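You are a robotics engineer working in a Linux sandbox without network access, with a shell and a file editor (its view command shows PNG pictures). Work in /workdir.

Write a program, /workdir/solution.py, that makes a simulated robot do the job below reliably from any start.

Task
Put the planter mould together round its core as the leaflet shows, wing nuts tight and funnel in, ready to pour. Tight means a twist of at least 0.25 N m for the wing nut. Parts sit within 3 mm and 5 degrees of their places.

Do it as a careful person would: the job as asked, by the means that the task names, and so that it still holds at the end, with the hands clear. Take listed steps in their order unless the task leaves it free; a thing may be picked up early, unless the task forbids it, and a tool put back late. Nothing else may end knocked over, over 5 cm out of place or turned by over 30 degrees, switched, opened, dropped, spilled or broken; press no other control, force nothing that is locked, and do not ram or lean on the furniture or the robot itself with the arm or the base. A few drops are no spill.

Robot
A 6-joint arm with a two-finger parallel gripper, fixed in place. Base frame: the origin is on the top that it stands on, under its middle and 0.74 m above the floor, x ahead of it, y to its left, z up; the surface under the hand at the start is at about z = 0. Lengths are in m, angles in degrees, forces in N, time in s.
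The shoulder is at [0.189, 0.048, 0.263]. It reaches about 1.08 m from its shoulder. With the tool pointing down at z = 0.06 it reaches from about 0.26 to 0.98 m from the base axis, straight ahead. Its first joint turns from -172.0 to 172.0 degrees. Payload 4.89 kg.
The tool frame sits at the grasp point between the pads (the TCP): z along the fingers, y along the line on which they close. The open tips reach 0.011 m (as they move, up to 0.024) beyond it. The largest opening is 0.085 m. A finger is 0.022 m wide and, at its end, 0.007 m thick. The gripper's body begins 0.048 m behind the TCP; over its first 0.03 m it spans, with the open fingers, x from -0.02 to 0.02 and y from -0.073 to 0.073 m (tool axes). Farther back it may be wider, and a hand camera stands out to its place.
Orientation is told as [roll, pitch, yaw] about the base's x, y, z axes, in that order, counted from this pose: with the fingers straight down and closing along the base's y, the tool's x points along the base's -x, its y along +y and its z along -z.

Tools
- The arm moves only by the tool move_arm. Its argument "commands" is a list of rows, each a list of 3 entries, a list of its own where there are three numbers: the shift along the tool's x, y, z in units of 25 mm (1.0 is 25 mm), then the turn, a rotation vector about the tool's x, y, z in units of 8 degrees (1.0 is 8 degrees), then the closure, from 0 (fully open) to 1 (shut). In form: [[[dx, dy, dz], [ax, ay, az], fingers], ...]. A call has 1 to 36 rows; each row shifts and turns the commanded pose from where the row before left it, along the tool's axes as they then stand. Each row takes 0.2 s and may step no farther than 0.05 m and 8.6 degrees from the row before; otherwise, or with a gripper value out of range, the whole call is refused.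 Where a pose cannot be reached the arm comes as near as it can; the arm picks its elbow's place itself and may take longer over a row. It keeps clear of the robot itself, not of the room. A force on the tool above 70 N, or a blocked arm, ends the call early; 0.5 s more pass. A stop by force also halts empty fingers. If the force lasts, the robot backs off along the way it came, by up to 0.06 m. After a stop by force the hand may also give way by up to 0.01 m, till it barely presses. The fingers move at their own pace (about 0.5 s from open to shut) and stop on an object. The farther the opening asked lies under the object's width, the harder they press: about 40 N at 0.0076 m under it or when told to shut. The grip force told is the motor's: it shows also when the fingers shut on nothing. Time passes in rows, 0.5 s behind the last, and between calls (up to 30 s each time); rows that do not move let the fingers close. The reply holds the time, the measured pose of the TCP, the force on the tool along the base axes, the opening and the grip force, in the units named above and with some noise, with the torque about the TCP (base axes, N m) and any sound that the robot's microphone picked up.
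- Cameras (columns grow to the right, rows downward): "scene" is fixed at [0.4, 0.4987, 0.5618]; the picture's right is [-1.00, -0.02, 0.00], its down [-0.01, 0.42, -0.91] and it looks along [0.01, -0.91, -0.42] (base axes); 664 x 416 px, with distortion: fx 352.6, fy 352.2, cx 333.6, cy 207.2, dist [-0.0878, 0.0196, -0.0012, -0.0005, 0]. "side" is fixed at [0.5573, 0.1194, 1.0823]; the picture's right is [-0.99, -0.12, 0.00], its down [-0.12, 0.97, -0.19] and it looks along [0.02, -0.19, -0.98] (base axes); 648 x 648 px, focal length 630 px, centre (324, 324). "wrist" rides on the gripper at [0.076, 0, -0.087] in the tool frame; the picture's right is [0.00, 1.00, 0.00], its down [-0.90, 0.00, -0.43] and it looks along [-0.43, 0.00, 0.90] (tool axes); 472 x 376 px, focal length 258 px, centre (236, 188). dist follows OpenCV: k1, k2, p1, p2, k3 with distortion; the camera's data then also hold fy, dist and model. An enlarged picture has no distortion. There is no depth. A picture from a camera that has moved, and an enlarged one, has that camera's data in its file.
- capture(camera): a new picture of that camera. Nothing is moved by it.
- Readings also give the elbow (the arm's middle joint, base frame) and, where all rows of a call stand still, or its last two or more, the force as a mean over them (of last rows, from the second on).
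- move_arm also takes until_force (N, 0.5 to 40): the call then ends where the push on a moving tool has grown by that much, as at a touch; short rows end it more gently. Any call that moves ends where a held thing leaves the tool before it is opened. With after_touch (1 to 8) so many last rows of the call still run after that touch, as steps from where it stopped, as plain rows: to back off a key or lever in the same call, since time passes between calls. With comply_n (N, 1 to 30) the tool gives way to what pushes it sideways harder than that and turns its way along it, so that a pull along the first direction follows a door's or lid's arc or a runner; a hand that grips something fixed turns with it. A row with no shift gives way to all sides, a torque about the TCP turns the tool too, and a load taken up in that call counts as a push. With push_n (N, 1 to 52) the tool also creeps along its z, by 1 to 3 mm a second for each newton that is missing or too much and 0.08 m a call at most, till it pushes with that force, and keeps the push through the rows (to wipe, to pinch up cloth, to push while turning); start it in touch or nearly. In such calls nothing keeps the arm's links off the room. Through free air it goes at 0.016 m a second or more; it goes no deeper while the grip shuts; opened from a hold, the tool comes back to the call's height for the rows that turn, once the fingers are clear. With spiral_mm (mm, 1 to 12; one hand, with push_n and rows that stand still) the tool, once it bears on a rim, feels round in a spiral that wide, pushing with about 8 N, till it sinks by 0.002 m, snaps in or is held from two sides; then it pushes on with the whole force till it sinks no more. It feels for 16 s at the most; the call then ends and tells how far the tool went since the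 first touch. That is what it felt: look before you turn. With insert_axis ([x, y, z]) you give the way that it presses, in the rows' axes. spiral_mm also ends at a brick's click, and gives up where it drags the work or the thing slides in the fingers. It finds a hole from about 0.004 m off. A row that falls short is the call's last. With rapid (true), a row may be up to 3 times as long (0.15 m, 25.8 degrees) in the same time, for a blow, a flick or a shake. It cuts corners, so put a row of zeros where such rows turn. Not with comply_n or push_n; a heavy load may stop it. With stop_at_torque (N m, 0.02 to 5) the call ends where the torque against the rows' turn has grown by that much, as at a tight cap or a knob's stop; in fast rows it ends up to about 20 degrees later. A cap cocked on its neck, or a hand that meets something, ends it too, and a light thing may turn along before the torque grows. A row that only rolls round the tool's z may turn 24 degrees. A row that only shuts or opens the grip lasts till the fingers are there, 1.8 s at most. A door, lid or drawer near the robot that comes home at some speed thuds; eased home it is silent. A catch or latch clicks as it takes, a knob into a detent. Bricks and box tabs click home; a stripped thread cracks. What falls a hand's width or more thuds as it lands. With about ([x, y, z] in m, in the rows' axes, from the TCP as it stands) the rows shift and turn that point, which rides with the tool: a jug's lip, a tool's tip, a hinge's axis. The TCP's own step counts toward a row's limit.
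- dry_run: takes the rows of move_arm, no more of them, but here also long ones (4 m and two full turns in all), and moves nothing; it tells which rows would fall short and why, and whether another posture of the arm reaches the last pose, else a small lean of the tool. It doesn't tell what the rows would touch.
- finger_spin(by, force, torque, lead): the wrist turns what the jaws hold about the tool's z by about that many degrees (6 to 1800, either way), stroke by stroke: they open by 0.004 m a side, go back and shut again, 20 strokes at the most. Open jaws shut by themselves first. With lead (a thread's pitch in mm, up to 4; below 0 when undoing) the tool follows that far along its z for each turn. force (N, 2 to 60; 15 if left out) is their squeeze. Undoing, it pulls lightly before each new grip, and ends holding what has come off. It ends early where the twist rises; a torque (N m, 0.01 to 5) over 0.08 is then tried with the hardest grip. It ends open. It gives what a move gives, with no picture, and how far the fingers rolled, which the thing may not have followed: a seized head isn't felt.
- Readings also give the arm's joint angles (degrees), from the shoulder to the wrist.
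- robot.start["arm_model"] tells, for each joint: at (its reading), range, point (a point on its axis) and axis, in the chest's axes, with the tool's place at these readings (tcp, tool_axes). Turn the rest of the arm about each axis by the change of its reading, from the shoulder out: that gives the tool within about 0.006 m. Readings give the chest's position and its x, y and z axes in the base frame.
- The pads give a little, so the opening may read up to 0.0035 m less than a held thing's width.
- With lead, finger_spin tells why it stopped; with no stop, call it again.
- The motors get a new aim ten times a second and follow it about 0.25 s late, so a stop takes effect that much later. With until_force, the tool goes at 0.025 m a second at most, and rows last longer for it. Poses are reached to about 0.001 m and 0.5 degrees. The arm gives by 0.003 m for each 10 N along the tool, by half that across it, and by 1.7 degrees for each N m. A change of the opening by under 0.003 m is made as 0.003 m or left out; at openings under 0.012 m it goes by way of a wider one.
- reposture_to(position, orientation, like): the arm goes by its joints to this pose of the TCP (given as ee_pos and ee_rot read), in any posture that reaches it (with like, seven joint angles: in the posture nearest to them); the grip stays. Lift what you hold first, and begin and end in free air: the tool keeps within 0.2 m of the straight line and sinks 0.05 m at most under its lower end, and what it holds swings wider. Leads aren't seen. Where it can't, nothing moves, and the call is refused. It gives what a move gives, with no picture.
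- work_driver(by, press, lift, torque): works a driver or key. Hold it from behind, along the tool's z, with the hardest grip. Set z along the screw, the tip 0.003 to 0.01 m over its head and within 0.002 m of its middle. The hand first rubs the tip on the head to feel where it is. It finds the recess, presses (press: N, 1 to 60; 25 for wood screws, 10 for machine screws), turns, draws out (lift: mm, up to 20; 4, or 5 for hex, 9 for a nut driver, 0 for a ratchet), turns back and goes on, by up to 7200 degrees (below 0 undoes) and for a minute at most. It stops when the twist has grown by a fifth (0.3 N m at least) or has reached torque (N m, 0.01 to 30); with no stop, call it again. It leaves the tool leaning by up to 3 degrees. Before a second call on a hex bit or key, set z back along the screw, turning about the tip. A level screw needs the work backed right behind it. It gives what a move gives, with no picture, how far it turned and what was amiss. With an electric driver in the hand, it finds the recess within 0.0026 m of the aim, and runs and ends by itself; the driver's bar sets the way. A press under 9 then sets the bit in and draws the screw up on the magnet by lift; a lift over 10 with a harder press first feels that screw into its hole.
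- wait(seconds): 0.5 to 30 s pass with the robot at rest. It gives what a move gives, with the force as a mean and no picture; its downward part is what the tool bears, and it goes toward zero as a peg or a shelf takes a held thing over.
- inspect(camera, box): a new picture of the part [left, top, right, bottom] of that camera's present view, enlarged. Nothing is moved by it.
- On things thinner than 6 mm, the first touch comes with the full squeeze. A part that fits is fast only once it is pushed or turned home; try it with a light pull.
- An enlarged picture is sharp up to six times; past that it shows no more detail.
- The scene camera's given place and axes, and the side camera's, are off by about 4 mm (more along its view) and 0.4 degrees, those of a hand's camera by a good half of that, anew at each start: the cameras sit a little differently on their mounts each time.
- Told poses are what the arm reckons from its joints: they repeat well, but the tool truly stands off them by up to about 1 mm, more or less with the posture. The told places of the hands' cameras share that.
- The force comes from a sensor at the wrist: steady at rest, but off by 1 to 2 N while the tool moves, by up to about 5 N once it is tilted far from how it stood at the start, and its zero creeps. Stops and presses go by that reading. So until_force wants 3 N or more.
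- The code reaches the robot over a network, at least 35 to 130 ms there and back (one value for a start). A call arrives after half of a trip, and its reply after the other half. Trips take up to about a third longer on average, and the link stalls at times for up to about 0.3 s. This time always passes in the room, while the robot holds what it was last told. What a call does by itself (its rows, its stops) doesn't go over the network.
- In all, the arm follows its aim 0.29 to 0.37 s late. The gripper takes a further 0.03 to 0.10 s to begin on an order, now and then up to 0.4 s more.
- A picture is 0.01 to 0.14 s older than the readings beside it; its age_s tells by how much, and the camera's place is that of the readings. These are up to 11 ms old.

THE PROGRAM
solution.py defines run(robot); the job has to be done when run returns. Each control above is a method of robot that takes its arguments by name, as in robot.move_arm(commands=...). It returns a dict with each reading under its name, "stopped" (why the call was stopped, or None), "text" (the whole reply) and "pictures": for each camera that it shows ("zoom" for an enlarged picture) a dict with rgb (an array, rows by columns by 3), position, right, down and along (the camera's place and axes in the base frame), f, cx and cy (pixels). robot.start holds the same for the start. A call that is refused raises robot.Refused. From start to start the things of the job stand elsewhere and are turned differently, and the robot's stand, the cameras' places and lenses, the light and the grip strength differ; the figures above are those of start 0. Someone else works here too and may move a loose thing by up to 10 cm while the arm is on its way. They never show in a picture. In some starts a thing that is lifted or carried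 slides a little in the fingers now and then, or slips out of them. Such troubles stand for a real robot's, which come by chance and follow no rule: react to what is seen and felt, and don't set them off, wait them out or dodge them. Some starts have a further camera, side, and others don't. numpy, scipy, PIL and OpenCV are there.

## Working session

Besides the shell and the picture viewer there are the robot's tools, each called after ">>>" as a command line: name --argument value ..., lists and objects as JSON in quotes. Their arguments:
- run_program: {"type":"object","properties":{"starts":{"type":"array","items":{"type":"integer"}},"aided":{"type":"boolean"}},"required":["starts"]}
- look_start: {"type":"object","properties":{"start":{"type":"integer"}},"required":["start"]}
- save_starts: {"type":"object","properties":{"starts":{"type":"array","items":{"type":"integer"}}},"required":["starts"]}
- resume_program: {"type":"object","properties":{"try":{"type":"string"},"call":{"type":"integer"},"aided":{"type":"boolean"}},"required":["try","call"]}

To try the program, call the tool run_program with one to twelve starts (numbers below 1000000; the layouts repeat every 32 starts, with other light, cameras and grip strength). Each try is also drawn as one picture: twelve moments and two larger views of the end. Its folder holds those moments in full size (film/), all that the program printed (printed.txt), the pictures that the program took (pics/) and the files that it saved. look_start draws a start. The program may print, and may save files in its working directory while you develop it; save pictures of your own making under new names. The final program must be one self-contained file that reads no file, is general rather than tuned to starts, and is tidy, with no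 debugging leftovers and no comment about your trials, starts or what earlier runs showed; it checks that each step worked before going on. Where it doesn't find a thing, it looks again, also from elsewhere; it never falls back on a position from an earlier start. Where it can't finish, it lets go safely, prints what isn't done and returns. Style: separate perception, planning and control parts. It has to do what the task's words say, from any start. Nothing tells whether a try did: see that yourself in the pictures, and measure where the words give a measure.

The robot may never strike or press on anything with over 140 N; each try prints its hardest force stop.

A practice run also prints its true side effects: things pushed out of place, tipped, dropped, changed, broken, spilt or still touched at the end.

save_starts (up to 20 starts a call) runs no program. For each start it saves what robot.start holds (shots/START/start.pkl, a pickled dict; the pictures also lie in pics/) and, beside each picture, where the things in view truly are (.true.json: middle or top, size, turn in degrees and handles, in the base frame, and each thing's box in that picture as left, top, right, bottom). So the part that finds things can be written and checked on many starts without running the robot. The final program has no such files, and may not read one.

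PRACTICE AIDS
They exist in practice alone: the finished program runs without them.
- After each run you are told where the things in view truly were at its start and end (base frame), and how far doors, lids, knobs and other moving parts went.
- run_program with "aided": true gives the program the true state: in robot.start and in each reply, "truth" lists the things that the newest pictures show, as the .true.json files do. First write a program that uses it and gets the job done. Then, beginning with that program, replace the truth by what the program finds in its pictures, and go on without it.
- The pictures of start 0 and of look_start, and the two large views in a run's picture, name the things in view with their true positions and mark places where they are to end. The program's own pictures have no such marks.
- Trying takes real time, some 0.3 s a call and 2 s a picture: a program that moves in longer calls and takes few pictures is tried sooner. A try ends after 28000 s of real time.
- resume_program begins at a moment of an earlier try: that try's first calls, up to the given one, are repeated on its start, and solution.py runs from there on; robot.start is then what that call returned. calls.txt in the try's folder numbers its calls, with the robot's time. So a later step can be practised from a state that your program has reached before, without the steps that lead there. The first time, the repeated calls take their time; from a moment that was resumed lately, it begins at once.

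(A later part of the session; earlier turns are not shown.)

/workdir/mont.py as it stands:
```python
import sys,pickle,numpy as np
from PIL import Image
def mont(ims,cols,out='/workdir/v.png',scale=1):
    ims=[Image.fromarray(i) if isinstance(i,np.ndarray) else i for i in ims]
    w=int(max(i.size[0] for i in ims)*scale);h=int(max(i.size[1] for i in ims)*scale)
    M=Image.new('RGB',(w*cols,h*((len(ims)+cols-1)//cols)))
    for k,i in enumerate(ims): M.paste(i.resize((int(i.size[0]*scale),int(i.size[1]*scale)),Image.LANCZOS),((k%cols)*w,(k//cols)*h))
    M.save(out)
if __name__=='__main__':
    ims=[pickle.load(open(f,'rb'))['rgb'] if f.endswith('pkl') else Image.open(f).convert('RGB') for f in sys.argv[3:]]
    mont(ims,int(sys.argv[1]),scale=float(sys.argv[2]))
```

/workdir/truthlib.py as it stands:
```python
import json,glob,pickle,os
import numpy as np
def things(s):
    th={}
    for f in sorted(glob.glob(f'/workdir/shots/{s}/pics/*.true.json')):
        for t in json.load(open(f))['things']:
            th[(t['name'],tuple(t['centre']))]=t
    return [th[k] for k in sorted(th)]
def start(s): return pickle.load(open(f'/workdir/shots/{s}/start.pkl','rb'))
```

View /workdir/v1.png

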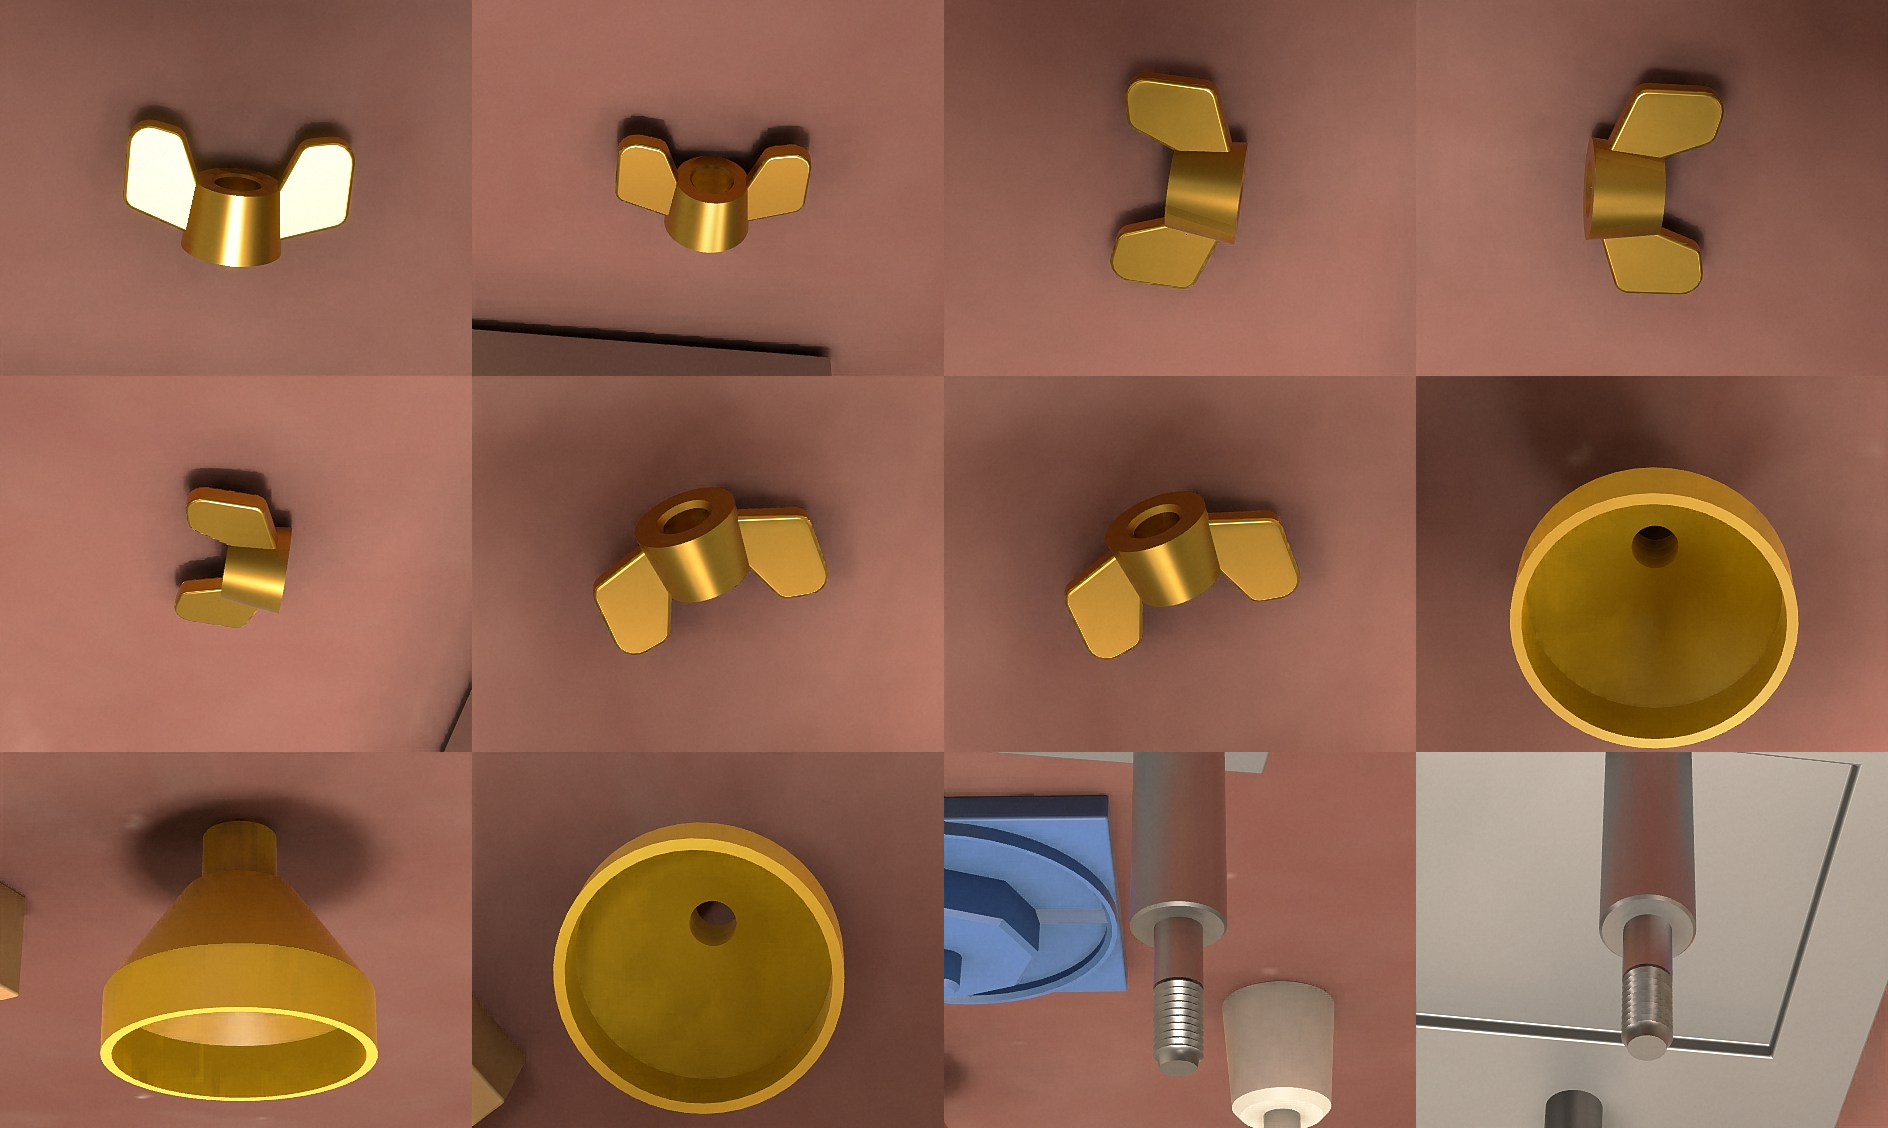

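View /workdir/v.png

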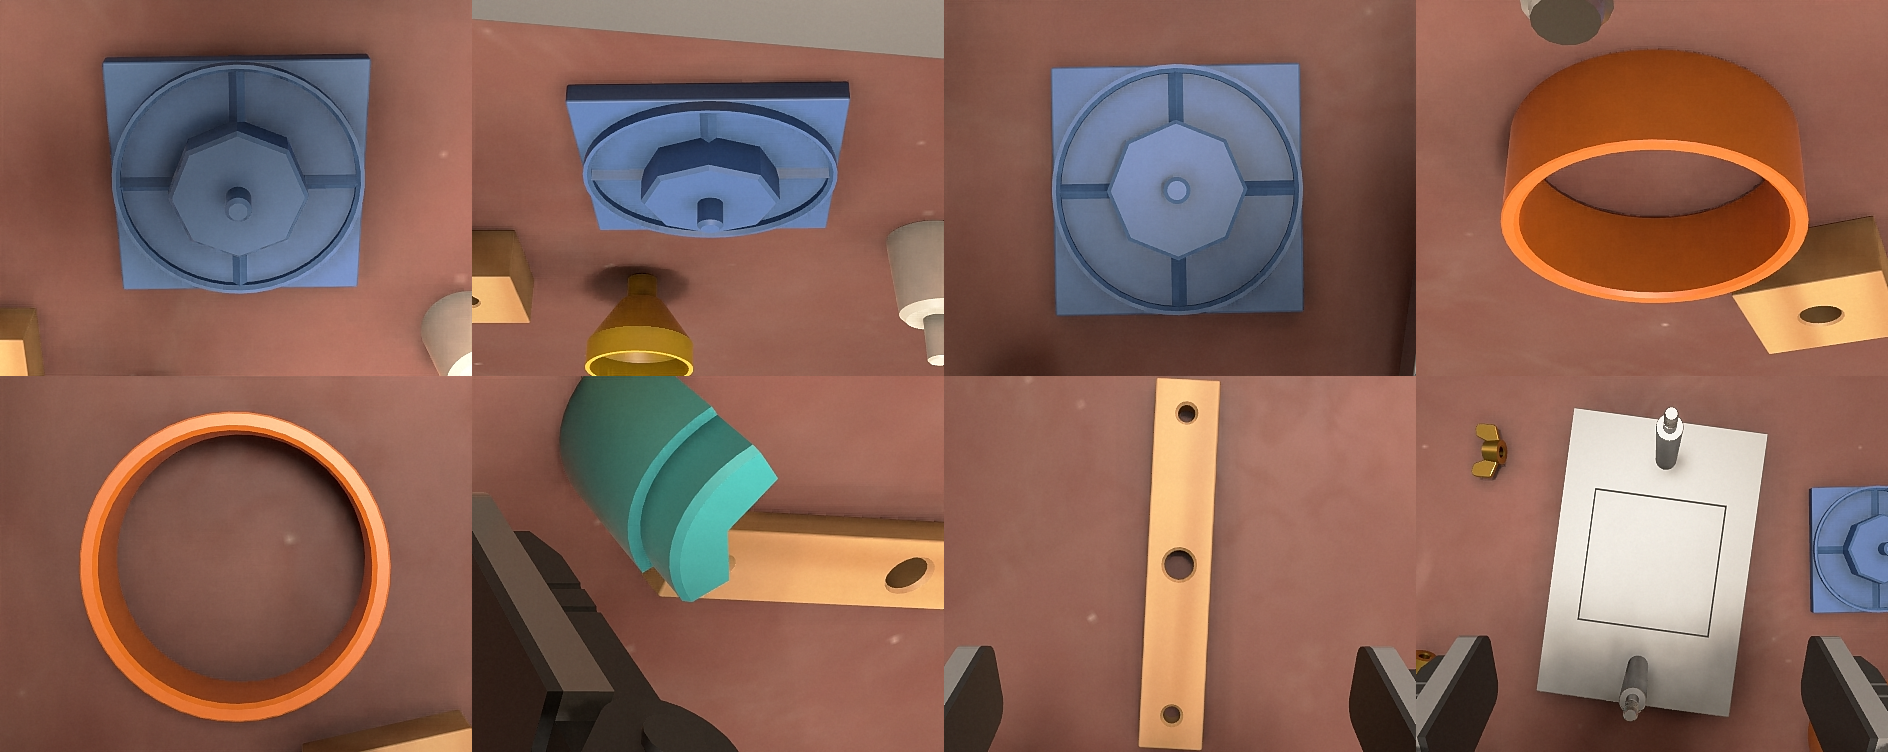

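```bash
cd /workdir; mkdir -p src
cat > src/a_geometry.py <<'E'
import itertools

import cv2
import numpy as np
from scipy.spatial import ConvexHull
from scipy.spatial.transform import Rotation

MM = 1e-3
UP = np.array([0.0, 0.0, 1.0])


# ======================================================================================
# Geometry: rigid transforms and triangle meshes
# ======================================================================================

def unit(v):
    return v / np.maximum(np.linalg.norm(v, axis=-1, keepdims=True), 1e-12)


def frame(rot=None, pos=(0.0, 0.0, 0.0)):
    T = np.eye(4)
    if rot is not None:
        T[:3, :3] = rot
    T[:3, 3] = pos
    return T


def shift(x=0.0, y=0.0, z=0.0):
    return frame(pos=(x, y, z))


def turn(axis, degrees):
    c, s = np.cos(np.radians(degrees)), np.sin(np.radians(degrees))
    i, j = {"x": (1, 2), "y": (2, 0), "z": (0, 1)}[axis]
    T = np.eye(4)
    T[i, i], T[i, j], T[j, i], T[j, j] = c, -s, s, c
    return T


def twist(x):
    """The transform with shift x[:3] and rotation vector x[3:6]."""
    return frame(cv2.Rodrigues(np.asarray(x[3:6], float))[0], x[:3])


def inverse(T):
    return frame(T[:3, :3].T, -T[:3, :3].T @ T[:3, 3])


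def apply(T, points):
    return points @ T[:3, :3].T + T[:3, 3]


def nudged(T, x):
    """T shifted by x[:3] and turned by x[3:6] about its own origin, in the outer axes."""
    return frame(twist(x)[:3, :3] @ T[:3, :3], T[:3, 3] + x[:3])


def rotation_vector(rot):
    return Rotation.from_matrix(rot[:3, :3]).as_rotvec()


def gap(A, B):
    """Distance (m) and angle (degrees) between two poses."""
    cosine = (np.trace(A[:3, :3].T @ B[:3, :3]) - 1) / 2
    return np.linalg.norm(A[:3, 3] - B[:3, 3]), np.degrees(np.arccos(np.clip(cosine, -1, 1)))


def angle_between(a, b):
    return np.degrees(np.arccos(np.clip(unit(a) @ unit(b), -1, 1)))


def heading(v):
    return np.degrees(np.arctan2(v[1], v[0]))


def wrap(degrees, period=360.0):
    return (degrees + period / 2) % period - period / 2


class Mesh:
    """Closed triangle surfaces, with the edges that can show in a picture."""

    def __init__(self, solids):
        vertices, faces, count = [], [], 0
        for v, f in solids:
            _, first, index = np.unique(np.round(v, 7) + 0.0, axis=0, return_index=True, return_inverse=True)
            f = first[index.ravel()][f]
            f = f[(f[:, 0] != f[:, 1]) & (f[:, 1] != f[:, 2]) & (f[:, 0] != f[:, 2])]
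            if np.sum(v[f[:, 0]] * np.cross(v[f[:, 1]], v[f[:, 2]])) < 0:
                f = f[:, ::-1]
            vertices.append(v)
            faces.append(f + count)
            count += len(v)
        self.vertices, self.faces = np.vstack(vertices), np.vstack(faces)
        self.triangles = self.vertices[self.faces]
        a, b, c = self.triangles.transpose(1, 0, 2)
        self.normals = unit(np.cross(b - a, c - a) * 1e6)
        pairs = np.sort(self.faces[:, [[0, 1], [1, 2], [2, 0]]].reshape(-1, 2), axis=1)
        order = np.lexsort(pairs.T)
        twin = np.flatnonzero(np.all(pairs[order[1:]] == pairs[order[:-1]], axis=1))
        self.edges = pairs[order[twin]]
        self.sides = np.stack([order[twin], order[twin + 1]], axis=1) // 3
        self.crease = np.sum(self.normals[self.sides[:, 0]] * self.normals[self.sides[:, 1]], axis=1) < 0.9

    def facing(self, eye):
        return np.sum(self.normals * (eye - self.triangles[:, 0]), axis=1) > 0

    def hides(self, eye, points):
        """Whether the mesh lies between the eye and each point (both in the mesh's frame)."""
        a, b, c = (self.triangles[self.facing(eye)] - eye).transpose(1, 0, 2)
        rays = points - eye
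        rays = (rays - unit(rays) * 0.4 * MM).astype(np.float32)
        hit = np.ones((len(rays), len(a)), bool)
        for p, q in ((a, b), (b, c), (c, a)):
            hit &= rays @ unit(np.cross(p, q) * 1e6).T.astype(np.float32) < -2e-7
        normal = unit(np.cross(b - a, c - a) * 1e6)
        hit &= rays @ normal.T.astype(np.float32) < np.sum(normal * a, axis=1)
        return hit.any(axis=1)


def sweep(sections, closed):
    """The solid through a series of outlines (sections x corners x 3), as a ring or with capped ends."""
    m, n = sections.shape[:2]
    i, j = np.meshgrid(np.arange(m if closed else m - 1), np.arange(n), indexing="ij")
    a, b, c, d = i * n + j, i * n + (j + 1) % n, (i + 1) % m * n + (j + 1) % n, (i + 1) % m * n + j
    faces = [np.stack(f, axis=-1).reshape(-1, 3) for f in ((a, b, c), (a, c, d))]
    if not closed:
        fan = np.array([(0, k + 1, k) for k in range(1, n - 1)])
        faces += [fan, fan[:, ::-1] + (m - 1) * n]
    return sections.reshape(-1, 3), np.vstack(faces)


def lathe(profile, steps, at=(0.0, 0.0), phase=0.0):
    """The solid of revolution of a closed (radius, height) outline given in mm."""
    r, z = np.array(profile, float).T
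    angle = np.radians(phase) + np.arange(steps)[:, None] * 2 * np.pi / steps
    return sweep(np.stack([at[0] + r * np.cos(angle), at[1] + r * np.sin(angle), z + 0 * angle], axis=-1) * MM, True)


def slab(outline, low, high):
    """The prism over a convex (x, y) outline, in mm."""
    return sweep(np.array([[(x, y, z) for x, y in outline] for z in (low, high)], float) * MM, False)


def rectangle(half_x, half_y):
    return [(half_x, half_y), (-half_x, half_y), (-half_x, -half_y), (half_x, -half_y)]


def moved(solid, T):
    return apply(T, solid[0]), solid[1]
E
cat > dev/shapefit.py <<'E'
import sys,pickle,glob
exec(open('/workdir/src/a_geometry.py').read())
sys.path.insert(0,'/workdir')
from mont import mont
class Pic:
    def __init__(s,d):
        s.rgb=d['rgb']; s.f=d['f']; s.c=np.array([d['cx'],d['cy']])-0.5
        u,_,vt=np.linalg.svd(np.stack([d['right'],d['down'],d['along']],1))
        s.T=frame(u@vt,d['position']); s.img=cv2.GaussianBlur(np.sqrt(s.rgb.astype(np.float32))*16,(0,0),0.7)
    def px(s,P): return s.c+s.f*P[:,:2]/P[:,2:]
def samples(mesh,C,pic,sp=5,occ=None):
    eye=inverse(C)[:3,3]; fr=mesh.facing(eye)[mesh.sides]
    e=mesh.edges[(fr[:,0]!=fr[:,1])|(mesh.crease&fr.any(1))]
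    U=pic.px(apply(C,mesh.vertices)); d=U[e[:,1]]-U[e[:,0]]; L=np.linalg.norm(d,axis=1)
    cum=np.cumsum(L); s=np.arange(sp/2,cum[-1],sp); i=np.searchsorted(cum,s); t=1-(cum[i]-s)/L[i]
    e=e[i]; P=mesh.vertices[e[:,0]]*(1-t[:,None])+mesh.vertices[e[:,1]]*t[:,None]
    u=pic.px(apply(C,P)); h,w=pic.rgb.shape[:2]
    ok=(u[:,0]>3)&(u[:,0]<w-4)&(u[:,1]>3)&(u[:,1]<h-4)
    ok[ok]=~mesh.hides(eye,P[ok])
    n=unit(d[i])@np.array([[0,1],[-1,0]])
    return e[ok],t[ok],u[ok],n[ok]
def profiles(pic,u,n,L):
    o=np.arange(-L-1,L+1.01,0.5); tg=n@np.array([[0,1],[-1,0]]); acc=0
    for k in(-1.5,0,1.5):
        g=(u[:,None]+o[None,:,None]*n[:,None]+k*tg[:,None]).astype(np.float32)
        acc=acc+cv2.remap(pic.img,g[...,0],g[...,1],cv2.INTER_CUBIC,borderMode=cv2.BORDER_REPLICATE)
    G=np.linalg.norm(acc[:,2:]-acc[:,:-2],axis=2)/3
    return o[1:-1],G
def peaks(o,G,K=4,thr=2.0):
    a,b,c=G[:,:-2],G[:,1:-1],G[:,2:]; pk=(b>a)&(b>=c)&(b>thr)
    pos=o[1:-1]+0.5*0.5*(a-c)/np.minimum(a-2*b+c,-1e-6)
    S=np.where(pk,b,0); i=np.argsort(-S,1)[:,:K]
    return np.take_along_axis(pos,i,1),np.take_along_axis(S,i,1)
def solve(jobs,P,sig,ranges,verbose=True):
    """jobs: list of (pic, meshfn(P)->solids, posefn(P,pic)->camera_from_part). P dict; sig dict of prior sigmas"""
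    names=list(sig); P0=dict(P)
    for L in ranges:
        rows=[];cache={}
        def verts(fn,key,Q):
            if (fn,key) not in cache: cache[fn,key]=np.vstack([v for v,f in fn(Q)])
            return cache[fn,key]
        for pic,fn,pose in jobs:
            if fn not in cache: cache[fn]=Mesh(fn(P))
            mesh=cache[fn]; e,t,u,n=samples(mesh,pose(P,pic),pic)
            if len(u)==0: continue
            def f(Q,key):
                V=verts(fn,key,Q); X=V[e[:,0]]*(1-t[:,None])+V[e[:,1]]*t[:,None]
                return np.sum((pic.px(apply(pose(Q,pic),X))-u)*n,1)
            J=np.stack([f({**P,k:P[k]+sig[k]*1e-2},k)*1e2 for k in names],1)
            pos,S=peaks(*profiles(pic,u,n,L)); rows.append((J,pos,S))
        J,pos,S=[np.vstack(x) for x in zip(*rows)]
        x=np.zeros(len(names)); xp=np.array([(P[k]-P0[k])/sig[k] for k in names])
        for s in np.geomspace(L*0.6,max(0.6,L*0.2),10):
            r=pos-(J@x)[:,None]; w=np.exp(-0.5*(r/s)**2)*S/(S+6); w=w/(w.sum(1,keepdims=True)+0.1)
            W=w.sum(1); m=(w*pos).sum(1)/np.maximum(W,1e-9); k=0.1/s**2
            H=k*J.T@(J*W[:,None])+np.eye(len(x)); x=np.linalg.solve(H,k*J.T@(W*m)-xp)
        for k_,d in zip(names,x): P[k_]+=d*sig[k_]
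    sd=np.sqrt(np.diag(np.linalg.inv(H))); r=np.where(S>0,np.abs(pos-(J@x)[:,None]),9).min(1)
    if verbose: print('inl %.2f rms %.2f'%((r<1).mean(),np.sqrt(np.mean(r[r<1]**2))),' '.join('%s=%.2f%s'%(k,P[k],'?' if e>0.3 else '') for k,e in zip(names,sd) if not k.startswith('v_')))
    return P
def overlay(jobs,P,cols=4,scale=1):
    ims=[]
    for pic,fn,pose in jobs:
        e,t,u,n=samples(Mesh(fn(P)),pose(P,pic),pic,sp=4); im=pic.rgb.copy()
        for x,y in np.round(u).astype(int): im[y,x]=(255,0,255) ; im[y,x+1]=(255,255,255)
        ims.append(im)
    mont(ims,cols,scale=scale)
def poser(name,tilt=False):
    def pose(P,pic):
        M=twist(np.r_[P['mx']*MM,P['my']*MM,P['mz']*MM,np.radians([P['ma'],P['mb'],P['mc']])])
        T=shift(P[name+'_x']*MM,P[name+'_y']*MM,P[name+'_z']*MM)@turn('z',P[name+'_yaw'])
        if tilt: T=T@turn('x',P[name+'_tilt'])
        k='v_'+pic.name
        return inverse(shift(P.get(k+'x',0)*MM,P.get(k+'y',0)*MM,P.get(k+'z',0)*MM)@pic.T@M)@T
    return pose
def load(pat):
    out=[]
    for f in sorted(glob.glob(pat)):
        p=Pic(pickle.load(open(f,'rb'))); p.name=f.split('/')[-1][:-4]; out.append(p)
    return out
E
cat > dev/shapes0.py <<'E'
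exec(open('/workdir/dev/shapefit.py').read())
def side(P):
    secs=[]
    for a in np.radians(np.linspace(-45,45,17)):
        ri=P['s_ri']*np.cos(np.pi/8)/np.cos(abs(a)-np.pi/8)
        pr=[(ri,0),(P['s_ro'],0),(P['s_ro'],P['s_hs']),(P['s_rs'],P['s_hs']),(P['s_rs'],P['s_hc']),(P['s_rc'],P['s_h']),(ri,P['s_h'])]
        secs.append([(r*np.cos(a-np.sign(a)*(abs(a)>0.78)*P['s_gap']/r)-35,r*np.sin(a-np.sign(a)*(abs(a)>0.78)*P['s_gap']/r),z) for r,z in pr])
    return [sweep(np.array(secs)*MM,False)]
def core(P): return [lathe([(0,0),(P['c_r0'],0),(P['c_r1'],P['c_h1']),(P['c_r2'],P['c_h2']),(P['c_rs'],P['c_h2']),(P['c_rs'],P['c_h3']),(P['c_rt'],P['c_h']),(0,P['c_h'])],64)]
def collar(P): return [lathe([(P['k_rb'],0),(P['k_ro'],0),(P['k_ro'],P['k_h']),(P['k_rc'],P['k_h']),(P['k_ri'],P['k_hc']),(P['k_ri'],P['k_hb'])],64)]
def funnel(P): return [lathe([(P['f_ri'],0),(P['f_rs'],0),(P['f_rs'],P['f_hs']),(P['f_r'],P['f_hr']),(P['f_r'],P['f_h']),(P['f_rr'],P['f_h']),(P['f_rr'],P['f_hi']),(P['f_ri'],P['f_hj'])],64)]
def foot(P):
    return [slab(rectangle(P['t_a'],P['t_a']),0,P['t_h']),
      lathe([(P['t_ri'],P['t_h']),(P['t_ro'],P['t_h']),(P['t_ro'],P['t_hr']),(P['t_rc'],P['t_hr']),(P['t_ri'],P['t_hc'])],64),
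      lathe([(0,P['t_h']),(P['t_rb'],P['t_h']),(P['t_rb'],P['t_hb1']),(P['t_rb2'],P['t_hb']),(0,P['t_hb'])],8),
      lathe([(0,P['t_hb']),(P['t_rp'],P['t_hb']),(P['t_rp'],P['t_hp1']),(P['t_rp2'],P['t_hp']),(0,P['t_hp'])],32)]+[
      moved(sweep(np.array([[(x,-P['t_w'],P['t_h']),(x,P['t_w'],P['t_h']),(x,0,P['t_hw'])] for x in (26,47)])*MM,False),turn('z',a)) for a in (0,90,180,270)]
def plate(P):
    H=P['p_h']
    pr=[((P['p_a'],P['p_b']),0),((P['p_a'],P['p_b']),H),((P['p_r'],P['p_r']),H),((P['p_r2'],P['p_r2']),P['p_hf'])]
    S=[sweep(np.array([[(x,y,z) for x,y in rectangle(*ab)] for ab,z in pr])*MM,False)]
    for s in(-1,1): S.append(lathe([(0,H),(P['p_rp'],H),(P['p_rp'],P['p_hs']),(P['p_rs'],P['p_hs']),(P['p_rs'],P['p_hc']),(P['p_rt'],P['p_ht']),(0,P['p_ht'])],32,at=(s*P['p_d'],0)))
    return S
def bar(P):
    return [slab(rectangle(P['b_a'],P['b_b']),0,P['b_h'])]+[lathe([(r,P['b_h']-P['b_c']),(rc,P['b_h']+0.01),(rc,P['b_h']+0.02),(r,P['b_h']+0.03)],32,at=(x,0)) for x,r,rc in((0,P['b_r'],P['b_rc']),(P['b_d'],P['b_rs'],P['b_rsc']),(-P['b_d'],P['b_rs'],P['b_rsc']))]
def nut(P):
    hub=lathe([(P['n_rc'],0),(P['n_r0'],0),(P['n_r1'],P['n_h']),(P['n_ri'],P['n_h']),(P['n_ri'],P['n_hc'])],32)
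    o=[(6,P['n_z0']),(P['n_x1'],P['n_z1']),(P['n_w'],P['n_z2']),(P['n_w'],P['n_z3']),(P['n_x4'],P['n_z4']),(P['n_x5'],P['n_z5']),(P['n_x6'],P['n_z6']),(6,P['n_z7'])]
    w=moved(slab(o,-P['n_t'],P['n_t']),turn('x',90))
    return [hub,w,moved(w,turn('z',180))]
P=dict(mx=0,my=0,mz=0,ma=0,mb=0,mc=0,
 s_ri=28,s_ro=46,s_hs=52,s_rs=43,s_hc=64,s_rc=41,s_h=66,s_gap=0.2,
 c_r0=19,c_r1=16,c_h1=38,c_r2=13,c_h2=41,c_rs=5.5,c_h3=59,c_rt=4.5,c_h=60,
 k_rb=44.5,k_ro=48,k_h=34,k_rc=45,k_ri=43.3,k_hc=32.5,k_hb=1.5,
 f_ri=5,f_rs=7.5,f_hs=12,f_r=26,f_hr=36,f_h=48,f_rr=24,f_hi=37,f_hj=13,
 t_a=50,t_h=8,t_ri=46.5,t_ro=49.5,t_hr=13,t_rc=47.8,t_hc=11.5,t_rb=27.5,t_hb1=21.5,t_rb2=26,t_hb=23,t_rp=4.5,t_hp1=32,t_rp2=3.5,t_hp=33,t_w=3,t_hw=10.5,
 p_h=16,p_a=110,p_b=75,p_r=52,p_r2=50.5,p_hf=14,p_rp=8,p_hs=103,p_rs=4,p_hc=131,p_rt=3,p_ht=133,p_d=80,
 b_a=98,b_b=17,b_h=14,b_c=1,b_r=7.5,b_rc=8.8,b_d=80,b_rs=4.6,b_rsc=5.8,
 n_rc=5,n_r0=9.5,n_r1=8,n_h=13,n_ri=4.2,n_hc=1,n_z0=2,n_x1=19.5,n_z1=7.5,n_w=21,n_z2=10,n_z3=19.5,n_x4=19.5,n_z4=22,n_x5=16.5,n_z5=23,n_x6=13.5,n_z6=21.5,n_z7=11,n_t=2)
for n,(x,y,yaw) in dict(side=(426+3,17+3,47),core=(866,-92,0),collar=(789,-344,0),funnel=(911,-227,0),foot=(791,-193,1),plate=(614,-204,82),bar=(218,-342,57),nut=(484+11,-116-1,-96)).items():
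    P.update({n+'_x':x,n+'_y':y,n+'_z':0,n+'_yaw':yaw})
P['nut_z']=9.5;P['nut_tilt']=97
FN=dict(side=side,core=core,collar=collar,funnel=funnel,foot=foot,plate=plate,bar=bar,nut=nut)
JOBS={n:[(p,FN[n],poser(n,n=='nut')) for p in load('/workdir/geo/%s?.pkl'%n)+(load('/workdir/geo/stud?.pkl') if n=='plate' else []) if p.name not in('bar0',)] for n in FN}
E
cat > t.py <<'E'
exec(open('dev/shapes0.py').read())
overlay([JOBS[n][k] for n,k in[('side',0),('core',1),('collar',1),('funnel',2),('foot',0),('plate',2),('plate',6),('nut',0)]],P)
E
time python3 t.py
```

```text
real	0m1.804s
user	0m1.658s
sys	0m0.269s
```

View /workdir/v.png

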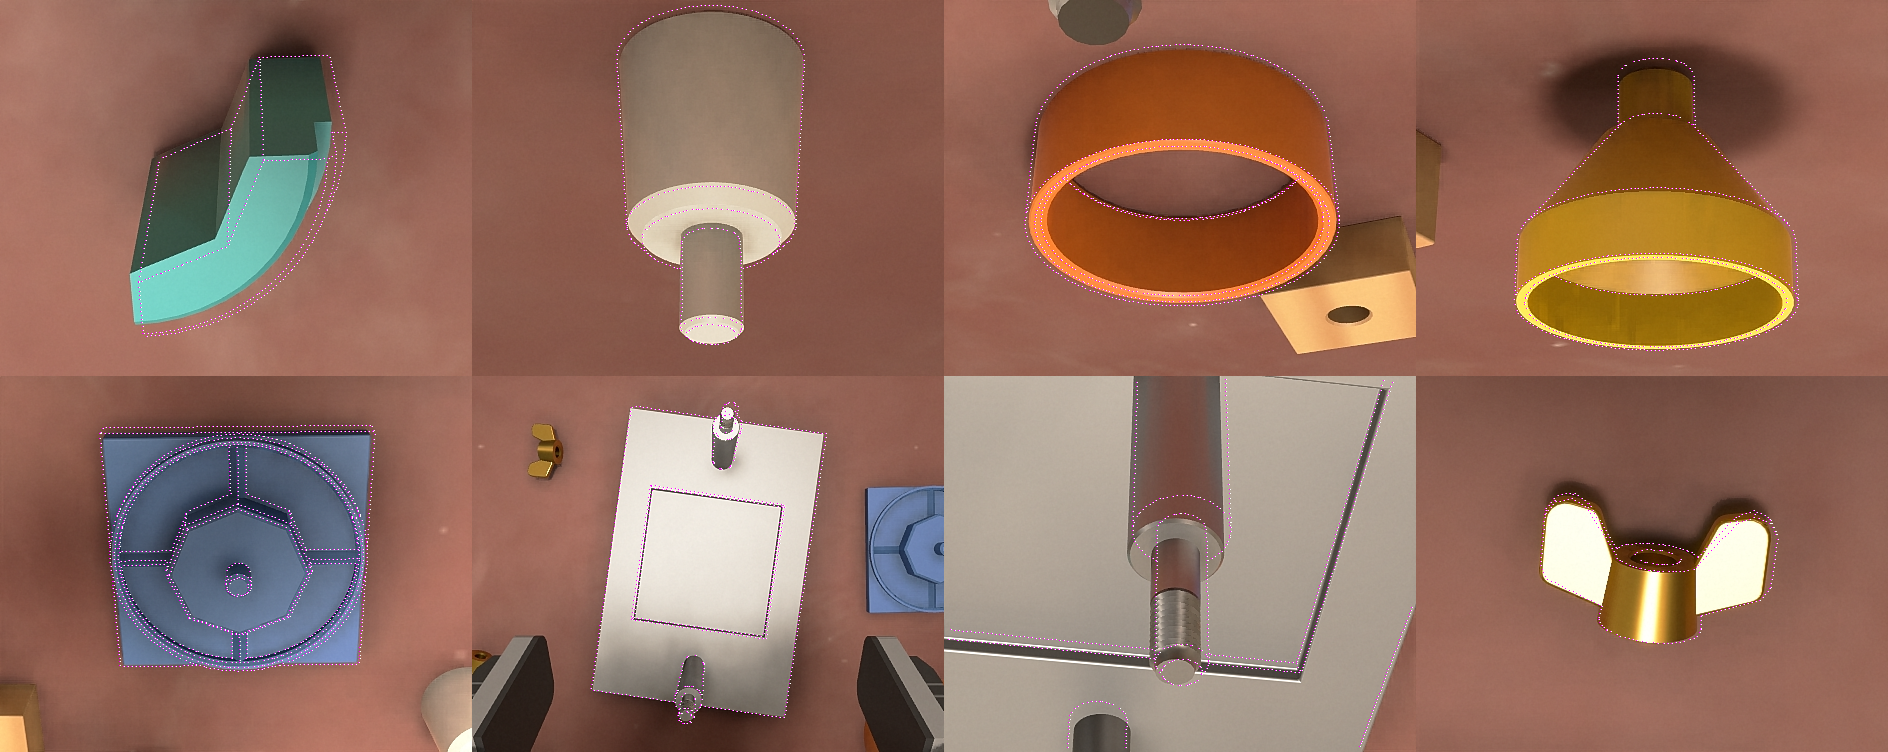

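```bash
cd /workdir; cat > t.py <<'E'
exec(open('dev/shapes0.py').read())
P.update(p_hs=107,side_x=427.5,side_y=18.5)
fixed=dict(side=['s_h'],core=['c_h'],collar=['k_ro','k_rb','k_hb'],funnel=['f_r'],foot=['t_a'],plate=['p_a','p_b'],bar=['b_a'],nut=['n_w'])
pre=dict(side='s_',core='c_',collar='k_',funnel='f_',foot='t_',plate='p_',bar='b_',nut='n_')
for n in FN:
    print('==',n)
    sig={n+'_x':2,n+'_y':2,n+'_yaw':1}
    if n=='nut': sig.update(nut_tilt=2,nut_z=1)
    for p,_,_ in JOBS[n]:
        for a in 'xyz': P['v_'+p.name+a]=0; sig['v_'+p.name+a]=1.5
    solve(JOBS[n],P,sig,[14,10,6,4],verbose=False)
    sig.update({k:1.0 for k in P if k.startswith(pre[n]) and k not in fixed[n]})
    solve(JOBS[n],P,sig,[8,5,4,3],verbose=False)
    solve(JOBS[n],P,sig,[3,2,2])
pickle.dump(P,open('P.pkl','wb'))
overlay([JOBS[n][k] for n,k in[('side',3),('core',1),('side',6),('foot',1),('foot',4),('plate',5),('plate',6),('nut',5)]],P)
E
time python3 t.py
```

```text
== side
inl 0.82 rms 0.37 side_x=426.16 side_y=18.31 side_yaw=46.93 s_ri=28.12 s_ro=46.57 s_hs=52.90 s_rs=42.77 s_hc=63.85 s_rc=40.73 s_gap=0.40
== core
inl 0.97 rms 0.31 core_x=867.90? core_y=-92.88? core_yaw=0.30? c_r0=18.99 c_r1=16.17 c_h1=36.97 c_r2=13.45 c_h2=39.99 c_rs=6.00 c_h3=58.96 c_rt=5.00
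== collar
inl 0.93 rms 0.43 collar_x=791.28? collar_y=-345.12? collar_yaw=-0.14? k_h=33.26 k_rc=42.51 k_ri=42.57 k_hc=32.50?
== funnel
inl 0.96 rms 0.27 funnel_x=914.17? funnel_y=-228.53? funnel_yaw=0.20? f_ri=4.69 f_rs=7.29 f_hs=10.87 f_hr=35.45 f_h=47.53 f_rr=23.92 f_hi=36.28 f_hj=13.25
== foot
inl 0.91 rms 0.41 foot_x=793.34 foot_y=-193.44 foot_yaw=1.30 t_h=7.21 t_ri=47.05 t_ro=49.24 t_hr=9.93 t_rc=46.72 t_hc=9.58 t_rb=27.02 t_hb1=19.97 t_rb2=27.25 t_hb=20.27 t_rp=4.97 t_hp1=31.17 t_rp2=3.48 t_hp=32.71 t_w=3.00 t_hw=10.59
== plate
inl 0.97 rms 0.39 plate_x=615.60 plate_y=-204.73 plate_yaw=82.55 p_h=18.18 p_r=51.20 p_r2=50.81 p_hf=14.16 p_rp=7.98 p_hs=105.57 p_rs=3.93 p_hc=128.75? p_rt=2.99 p_ht=131.01 p_d=80.63
== bar
inl 0.97 rms 0.33 bar_x=218.95? bar_y=-344.21? bar_yaw=57.46 b_b=16.83 b_h=12.94 b_c=1.01? b_r=7.87 b_rc=7.82 b_d=79.95 b_rs=4.57 b_rsc=4.54
== nut
inl 0.93 rms 0.43 nut_x=495.06 nut_y=-117.75 nut_yaw=-95.53 nut_tilt=96.72 nut_z=5.08? n_rc=5.39 n_r0=9.54 n_r1=8.12 n_h=13.13 n_ri=4.92 n_hc=1.40? n_z0=2.01 n_x1=20.12 n_z1=7.10 n_z2=9.87? n_z3=19.51 n_x4=19.95 n_z4=21.95 n_x5=16.67 n_z5=23.07 n_x6=11.60 n_z6=22.02 n_z7=9.44 n_t=1.89
real	0m5.947s
user	0m10.368s
sys	0m0.128s
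```

View /workdir/v.png

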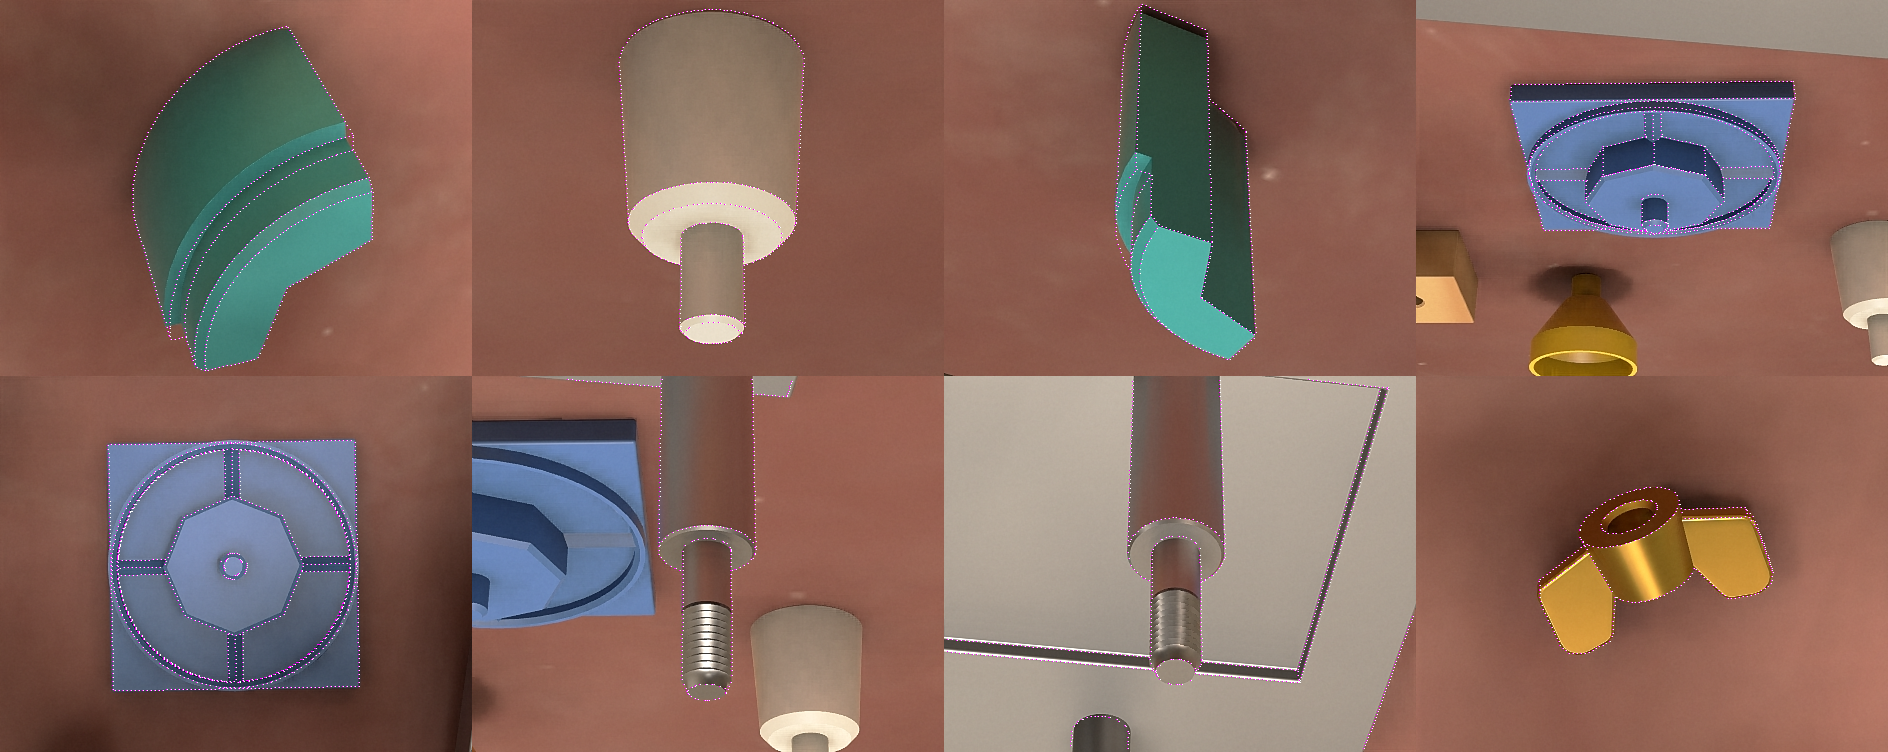

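```bash
cd /workdir; cat > t.py <<'E'
exec(open('dev/shapes0.py').read())
P=pickle.load(open('P.pkl','rb'))
P.update(s_hs=46,s_ro=46,s_rs=42.6,k_rc=44.3,k_h=34,f_h=48,t_rb=27.5,t_rb2=26,t_hb=21,t_hb1=19.5,t_rc=47.6,t_ri=46.6,t_hr=11,t_hc=10,t_hp=33,b_h=14,b_r=7.6,b_rc=8.8,b_rs=4.6,b_rsc=5.6,p_ht=133,p_hc=130,p_hs=107,nut_z=9.4,n_ri=4.2)
fixed=dict(side=['s_h'],core=['c_h'],collar=['k_ro','k_rb','k_hb','k_h'],funnel=['f_r','f_h'],foot=['t_a','t_hp'],plate=['p_a','p_b','p_ht'],bar=['b_a','b_h'],nut=['n_w'])
pre=dict(side='s_',core='c_',collar='k_',funnel='f_',foot='t_',plate='p_',bar='b_',nut='n_')
# mount from per-view offsets
for k in P:
    if k.startswith('v_'): P[k]=0
P.update(core_x=866,core_y=-92,collar_x=789,collar_y=-344,funnel_x=911,funnel_y=-227,foot_x=791,foot_y=-193,plate_x=614,plate_y=-204,bar_x=218,bar_y=-342)
allj=sum([JOBS[n] for n in FN],[])
sig=dict(mx=3,my=3,mz=3,ma=.3,mb=.3,mc=.3)
for n in FN: sig.update({n+'_x':1,n+'_y':1,n+'_yaw':1})
solve(allj,P,sig,[14,10,8,6,4,3])
for n in FN:
    print('==',n)
    sig={n+'_x':2,n+'_y':2,n+'_yaw':1,n+'_z':1}
    if n=='nut': sig.update(nut_tilt=2,nut_z=1)
    for p,_,_ in JOBS[n]:
        for a in 'xyz': P['v_'+p.name+a]=0; sig['v_'+p.name+a]=.5
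    solve(JOBS[n],P,sig,[8,6,4],verbose=False)
    sig.update({k:0.6 for k in P if k.startswith(pre[n]) and k not in fixed[n]})
    solve(JOBS[n],P,sig,[4,3,3],verbose=False)
    solve(JOBS[n],P,sig,[2,2,2])
    print(' views',[tuple(round(float(P['v_'+p.name+a]),1) for a in 'xyz') for p,_,_ in JOBS[n]])
pickle.dump(P,open('P2.pkl','wb'))
a=Image.open('runs/003_start0/z_foot.png') if 0 else None
ims=[JOBS['foot'][k][0].rgb[60:260,90:390] for k in (1,3)]+[JOBS['side'][5][0].rgb[30:230,90:390],JOBS['side'][6][0].rgb[0:200,90:390]]
mont([np.clip(i*1.6,0,255).astype(np.uint8) for i in ims],2,scale=2.6)
E
time python3 t.py
```

```text
inl 0.77 rms 0.52 mx=1.51 my=-0.76 mz=-6.24 ma=-0.06 mb=-0.32 mc=-0.12 side_x=426.79 side_y=17.25 side_yaw=47.00 core_x=865.72 core_y=-91.84 core_yaw=0.27? collar_x=789.00 collar_y=-344.22 collar_yaw=-0.05? funnel_x=911.21 funnel_y=-227.27 funnel_yaw=0.41? foot_x=791.25 foot_y=-192.97 foot_yaw=1.34 plate_x=613.91 plate_y=-205.06 plate_yaw=82.57 bar_x=217.33 bar_y=-342.65 bar_yaw=57.52 nut_x=494.95 nut_y=-117.38 nut_yaw=-95.55
== side
inl 0.93 rms 0.26 side_x=427.05 side_y=17.71 side_yaw=46.97 side_z=-0.94 s_ri=27.80 s_ro=46.40 s_hs=47.82 s_rs=42.34 s_hc=63.97 s_rc=40.32 s_gap=0.28
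 views [(-0.7, 0.2, 0.2), (0.2, 0.8, 0.3), (-0.1, -0.7, 0.2), (0.6, 0.6, -0.2), (0.5, 0.6, -0.1), (-1.1, -1.1, -0.1), (0.6, -0.8, -0.3), (-0.0, 0.4, 0.2)]
== core
inl 0.98 rms 0.25 core_x=865.92 core_y=-91.88 core_yaw=-0.01? core_z=0.11? c_r0=19.07 c_r1=16.27 c_h1=36.80 c_r2=13.54 c_h2=39.84 c_rs=6.04 c_h3=58.90 c_rt=5.02
 views [(0.2, -0.1, -0.1), (-0.3, -0.1, 0.3), (-0.1, -0.0, -0.3), (-0.1, 0.1, 0.4), (0.3, 0.1, -0.3)]
== collar
inl 0.97 rms 0.33 collar_x=789.27 collar_y=-344.25 collar_yaw=0.44? collar_z=-0.43 k_rc=44.15 k_ri=42.63 k_hc=32.60
 views [(0.1, -0.2, -0.1), (-0.6, -0.0, 0.6), (0.2, 0.1, -0.2), (0.2, 0.2, -0.2)]
== funnel
inl 0.96 rms 0.23 funnel_x=911.12 funnel_y=-227.18 funnel_yaw=0.41? funnel_z=0.39 f_ri=4.73 f_rs=7.12 f_hs=11.40 f_hr=35.92 f_rr=23.92 f_hi=36.77 f_hj=13.86
 views [(0.3, 0.2, -0.4), (-0.1, -0.0, 0.5), (-0.5, 0.3, 0.6), (0.1, -0.2, -0.2), (0.2, -0.2, -0.6)]
== foot
inl 0.91 rms 0.39 foot_x=791.46 foot_y=-193.09 foot_yaw=1.33 foot_z=-0.34 t_h=7.46 t_ri=46.96 t_ro=49.69 t_hr=10.30 t_rc=46.78 t_hc=9.94 t_rb=27.13 t_hb1=20.19 t_rb2=25.54 t_hb=21.83 t_rp=5.00 t_hp1=31.29? t_rp2=3.48 t_w=3.00 t_hw=10.74
 views [(0.0, 0.1, 0.0), (-0.2, -0.0, 0.5), (0.3, 0.0, 0.1), (-0.1, 0.4, 0.1), (-0.2, -0.1, -0.4), (0.2, -0.4, -0.2)]
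== plate
inl 0.95 rms 0.36 plate_x=613.89 plate_y=-204.77 plate_yaw=82.51 plate_z=-0.65 p_h=19.78 p_r=51.21 p_r2=50.81 p_hf=15.76 p_rp=8.08 p_hs=107.40 p_rs=4.00 p_hc=129.99? p_rt=3.07 p_d=80.39
 views [(-0.1, -0.2, -0.5), (0.1, -0.6, -0.7), (0.5, -0.6, -0.6), (0.1, 0.1, -0.4), (-0.4, -0.7, -0.5), (-0.2, 0.3, -0.2), (0.1, 1.4, 0.9), (-0.3, 0.3, 2.2)]
== bar
inl 0.92 rms 0.37 bar_x=217.59 bar_y=-342.70 bar_yaw=57.53 bar_z=-1.15? b_b=16.83 b_c=1.01? b_r=7.88 b_rc=7.79 b_d=80.06 b_rs=4.58 b_rsc=4.49
 views [(-0.1, 0.2, 0.3), (-0.1, -0.1, -0.0), (0.1, -0.2, -0.0)]
== nut
inl 0.93 rms 0.41 nut_x=494.90 nut_y=-117.43 nut_yaw=-95.58 nut_z=8.58 nut_tilt=96.75 n_rc=5.40 n_r0=9.56 n_r1=8.12 n_h=13.13 n_ri=4.93 n_hc=1.40? n_z0=1.98 n_x1=20.33 n_z1=7.21 n_z2=9.96? n_z3=19.58? n_x4=19.98 n_z4=21.79 n_x5=16.72 n_z5=23.04 n_x6=11.65 n_z6=22.04 n_z7=8.55? n_t=1.91
 views [(-0.0, 0.1, -0.5), (-0.3, -0.2, -0.2), (-0.0, 0.5, 0.6), (-0.0, -0.5, 0.0), (-0.1, 0.4, -0.2), (0.3, -0.2, 0.2), (0.3, -0.1, 0.2)]
real	0m8.010s
user	0m14.359s
sys	0m0.172s
```

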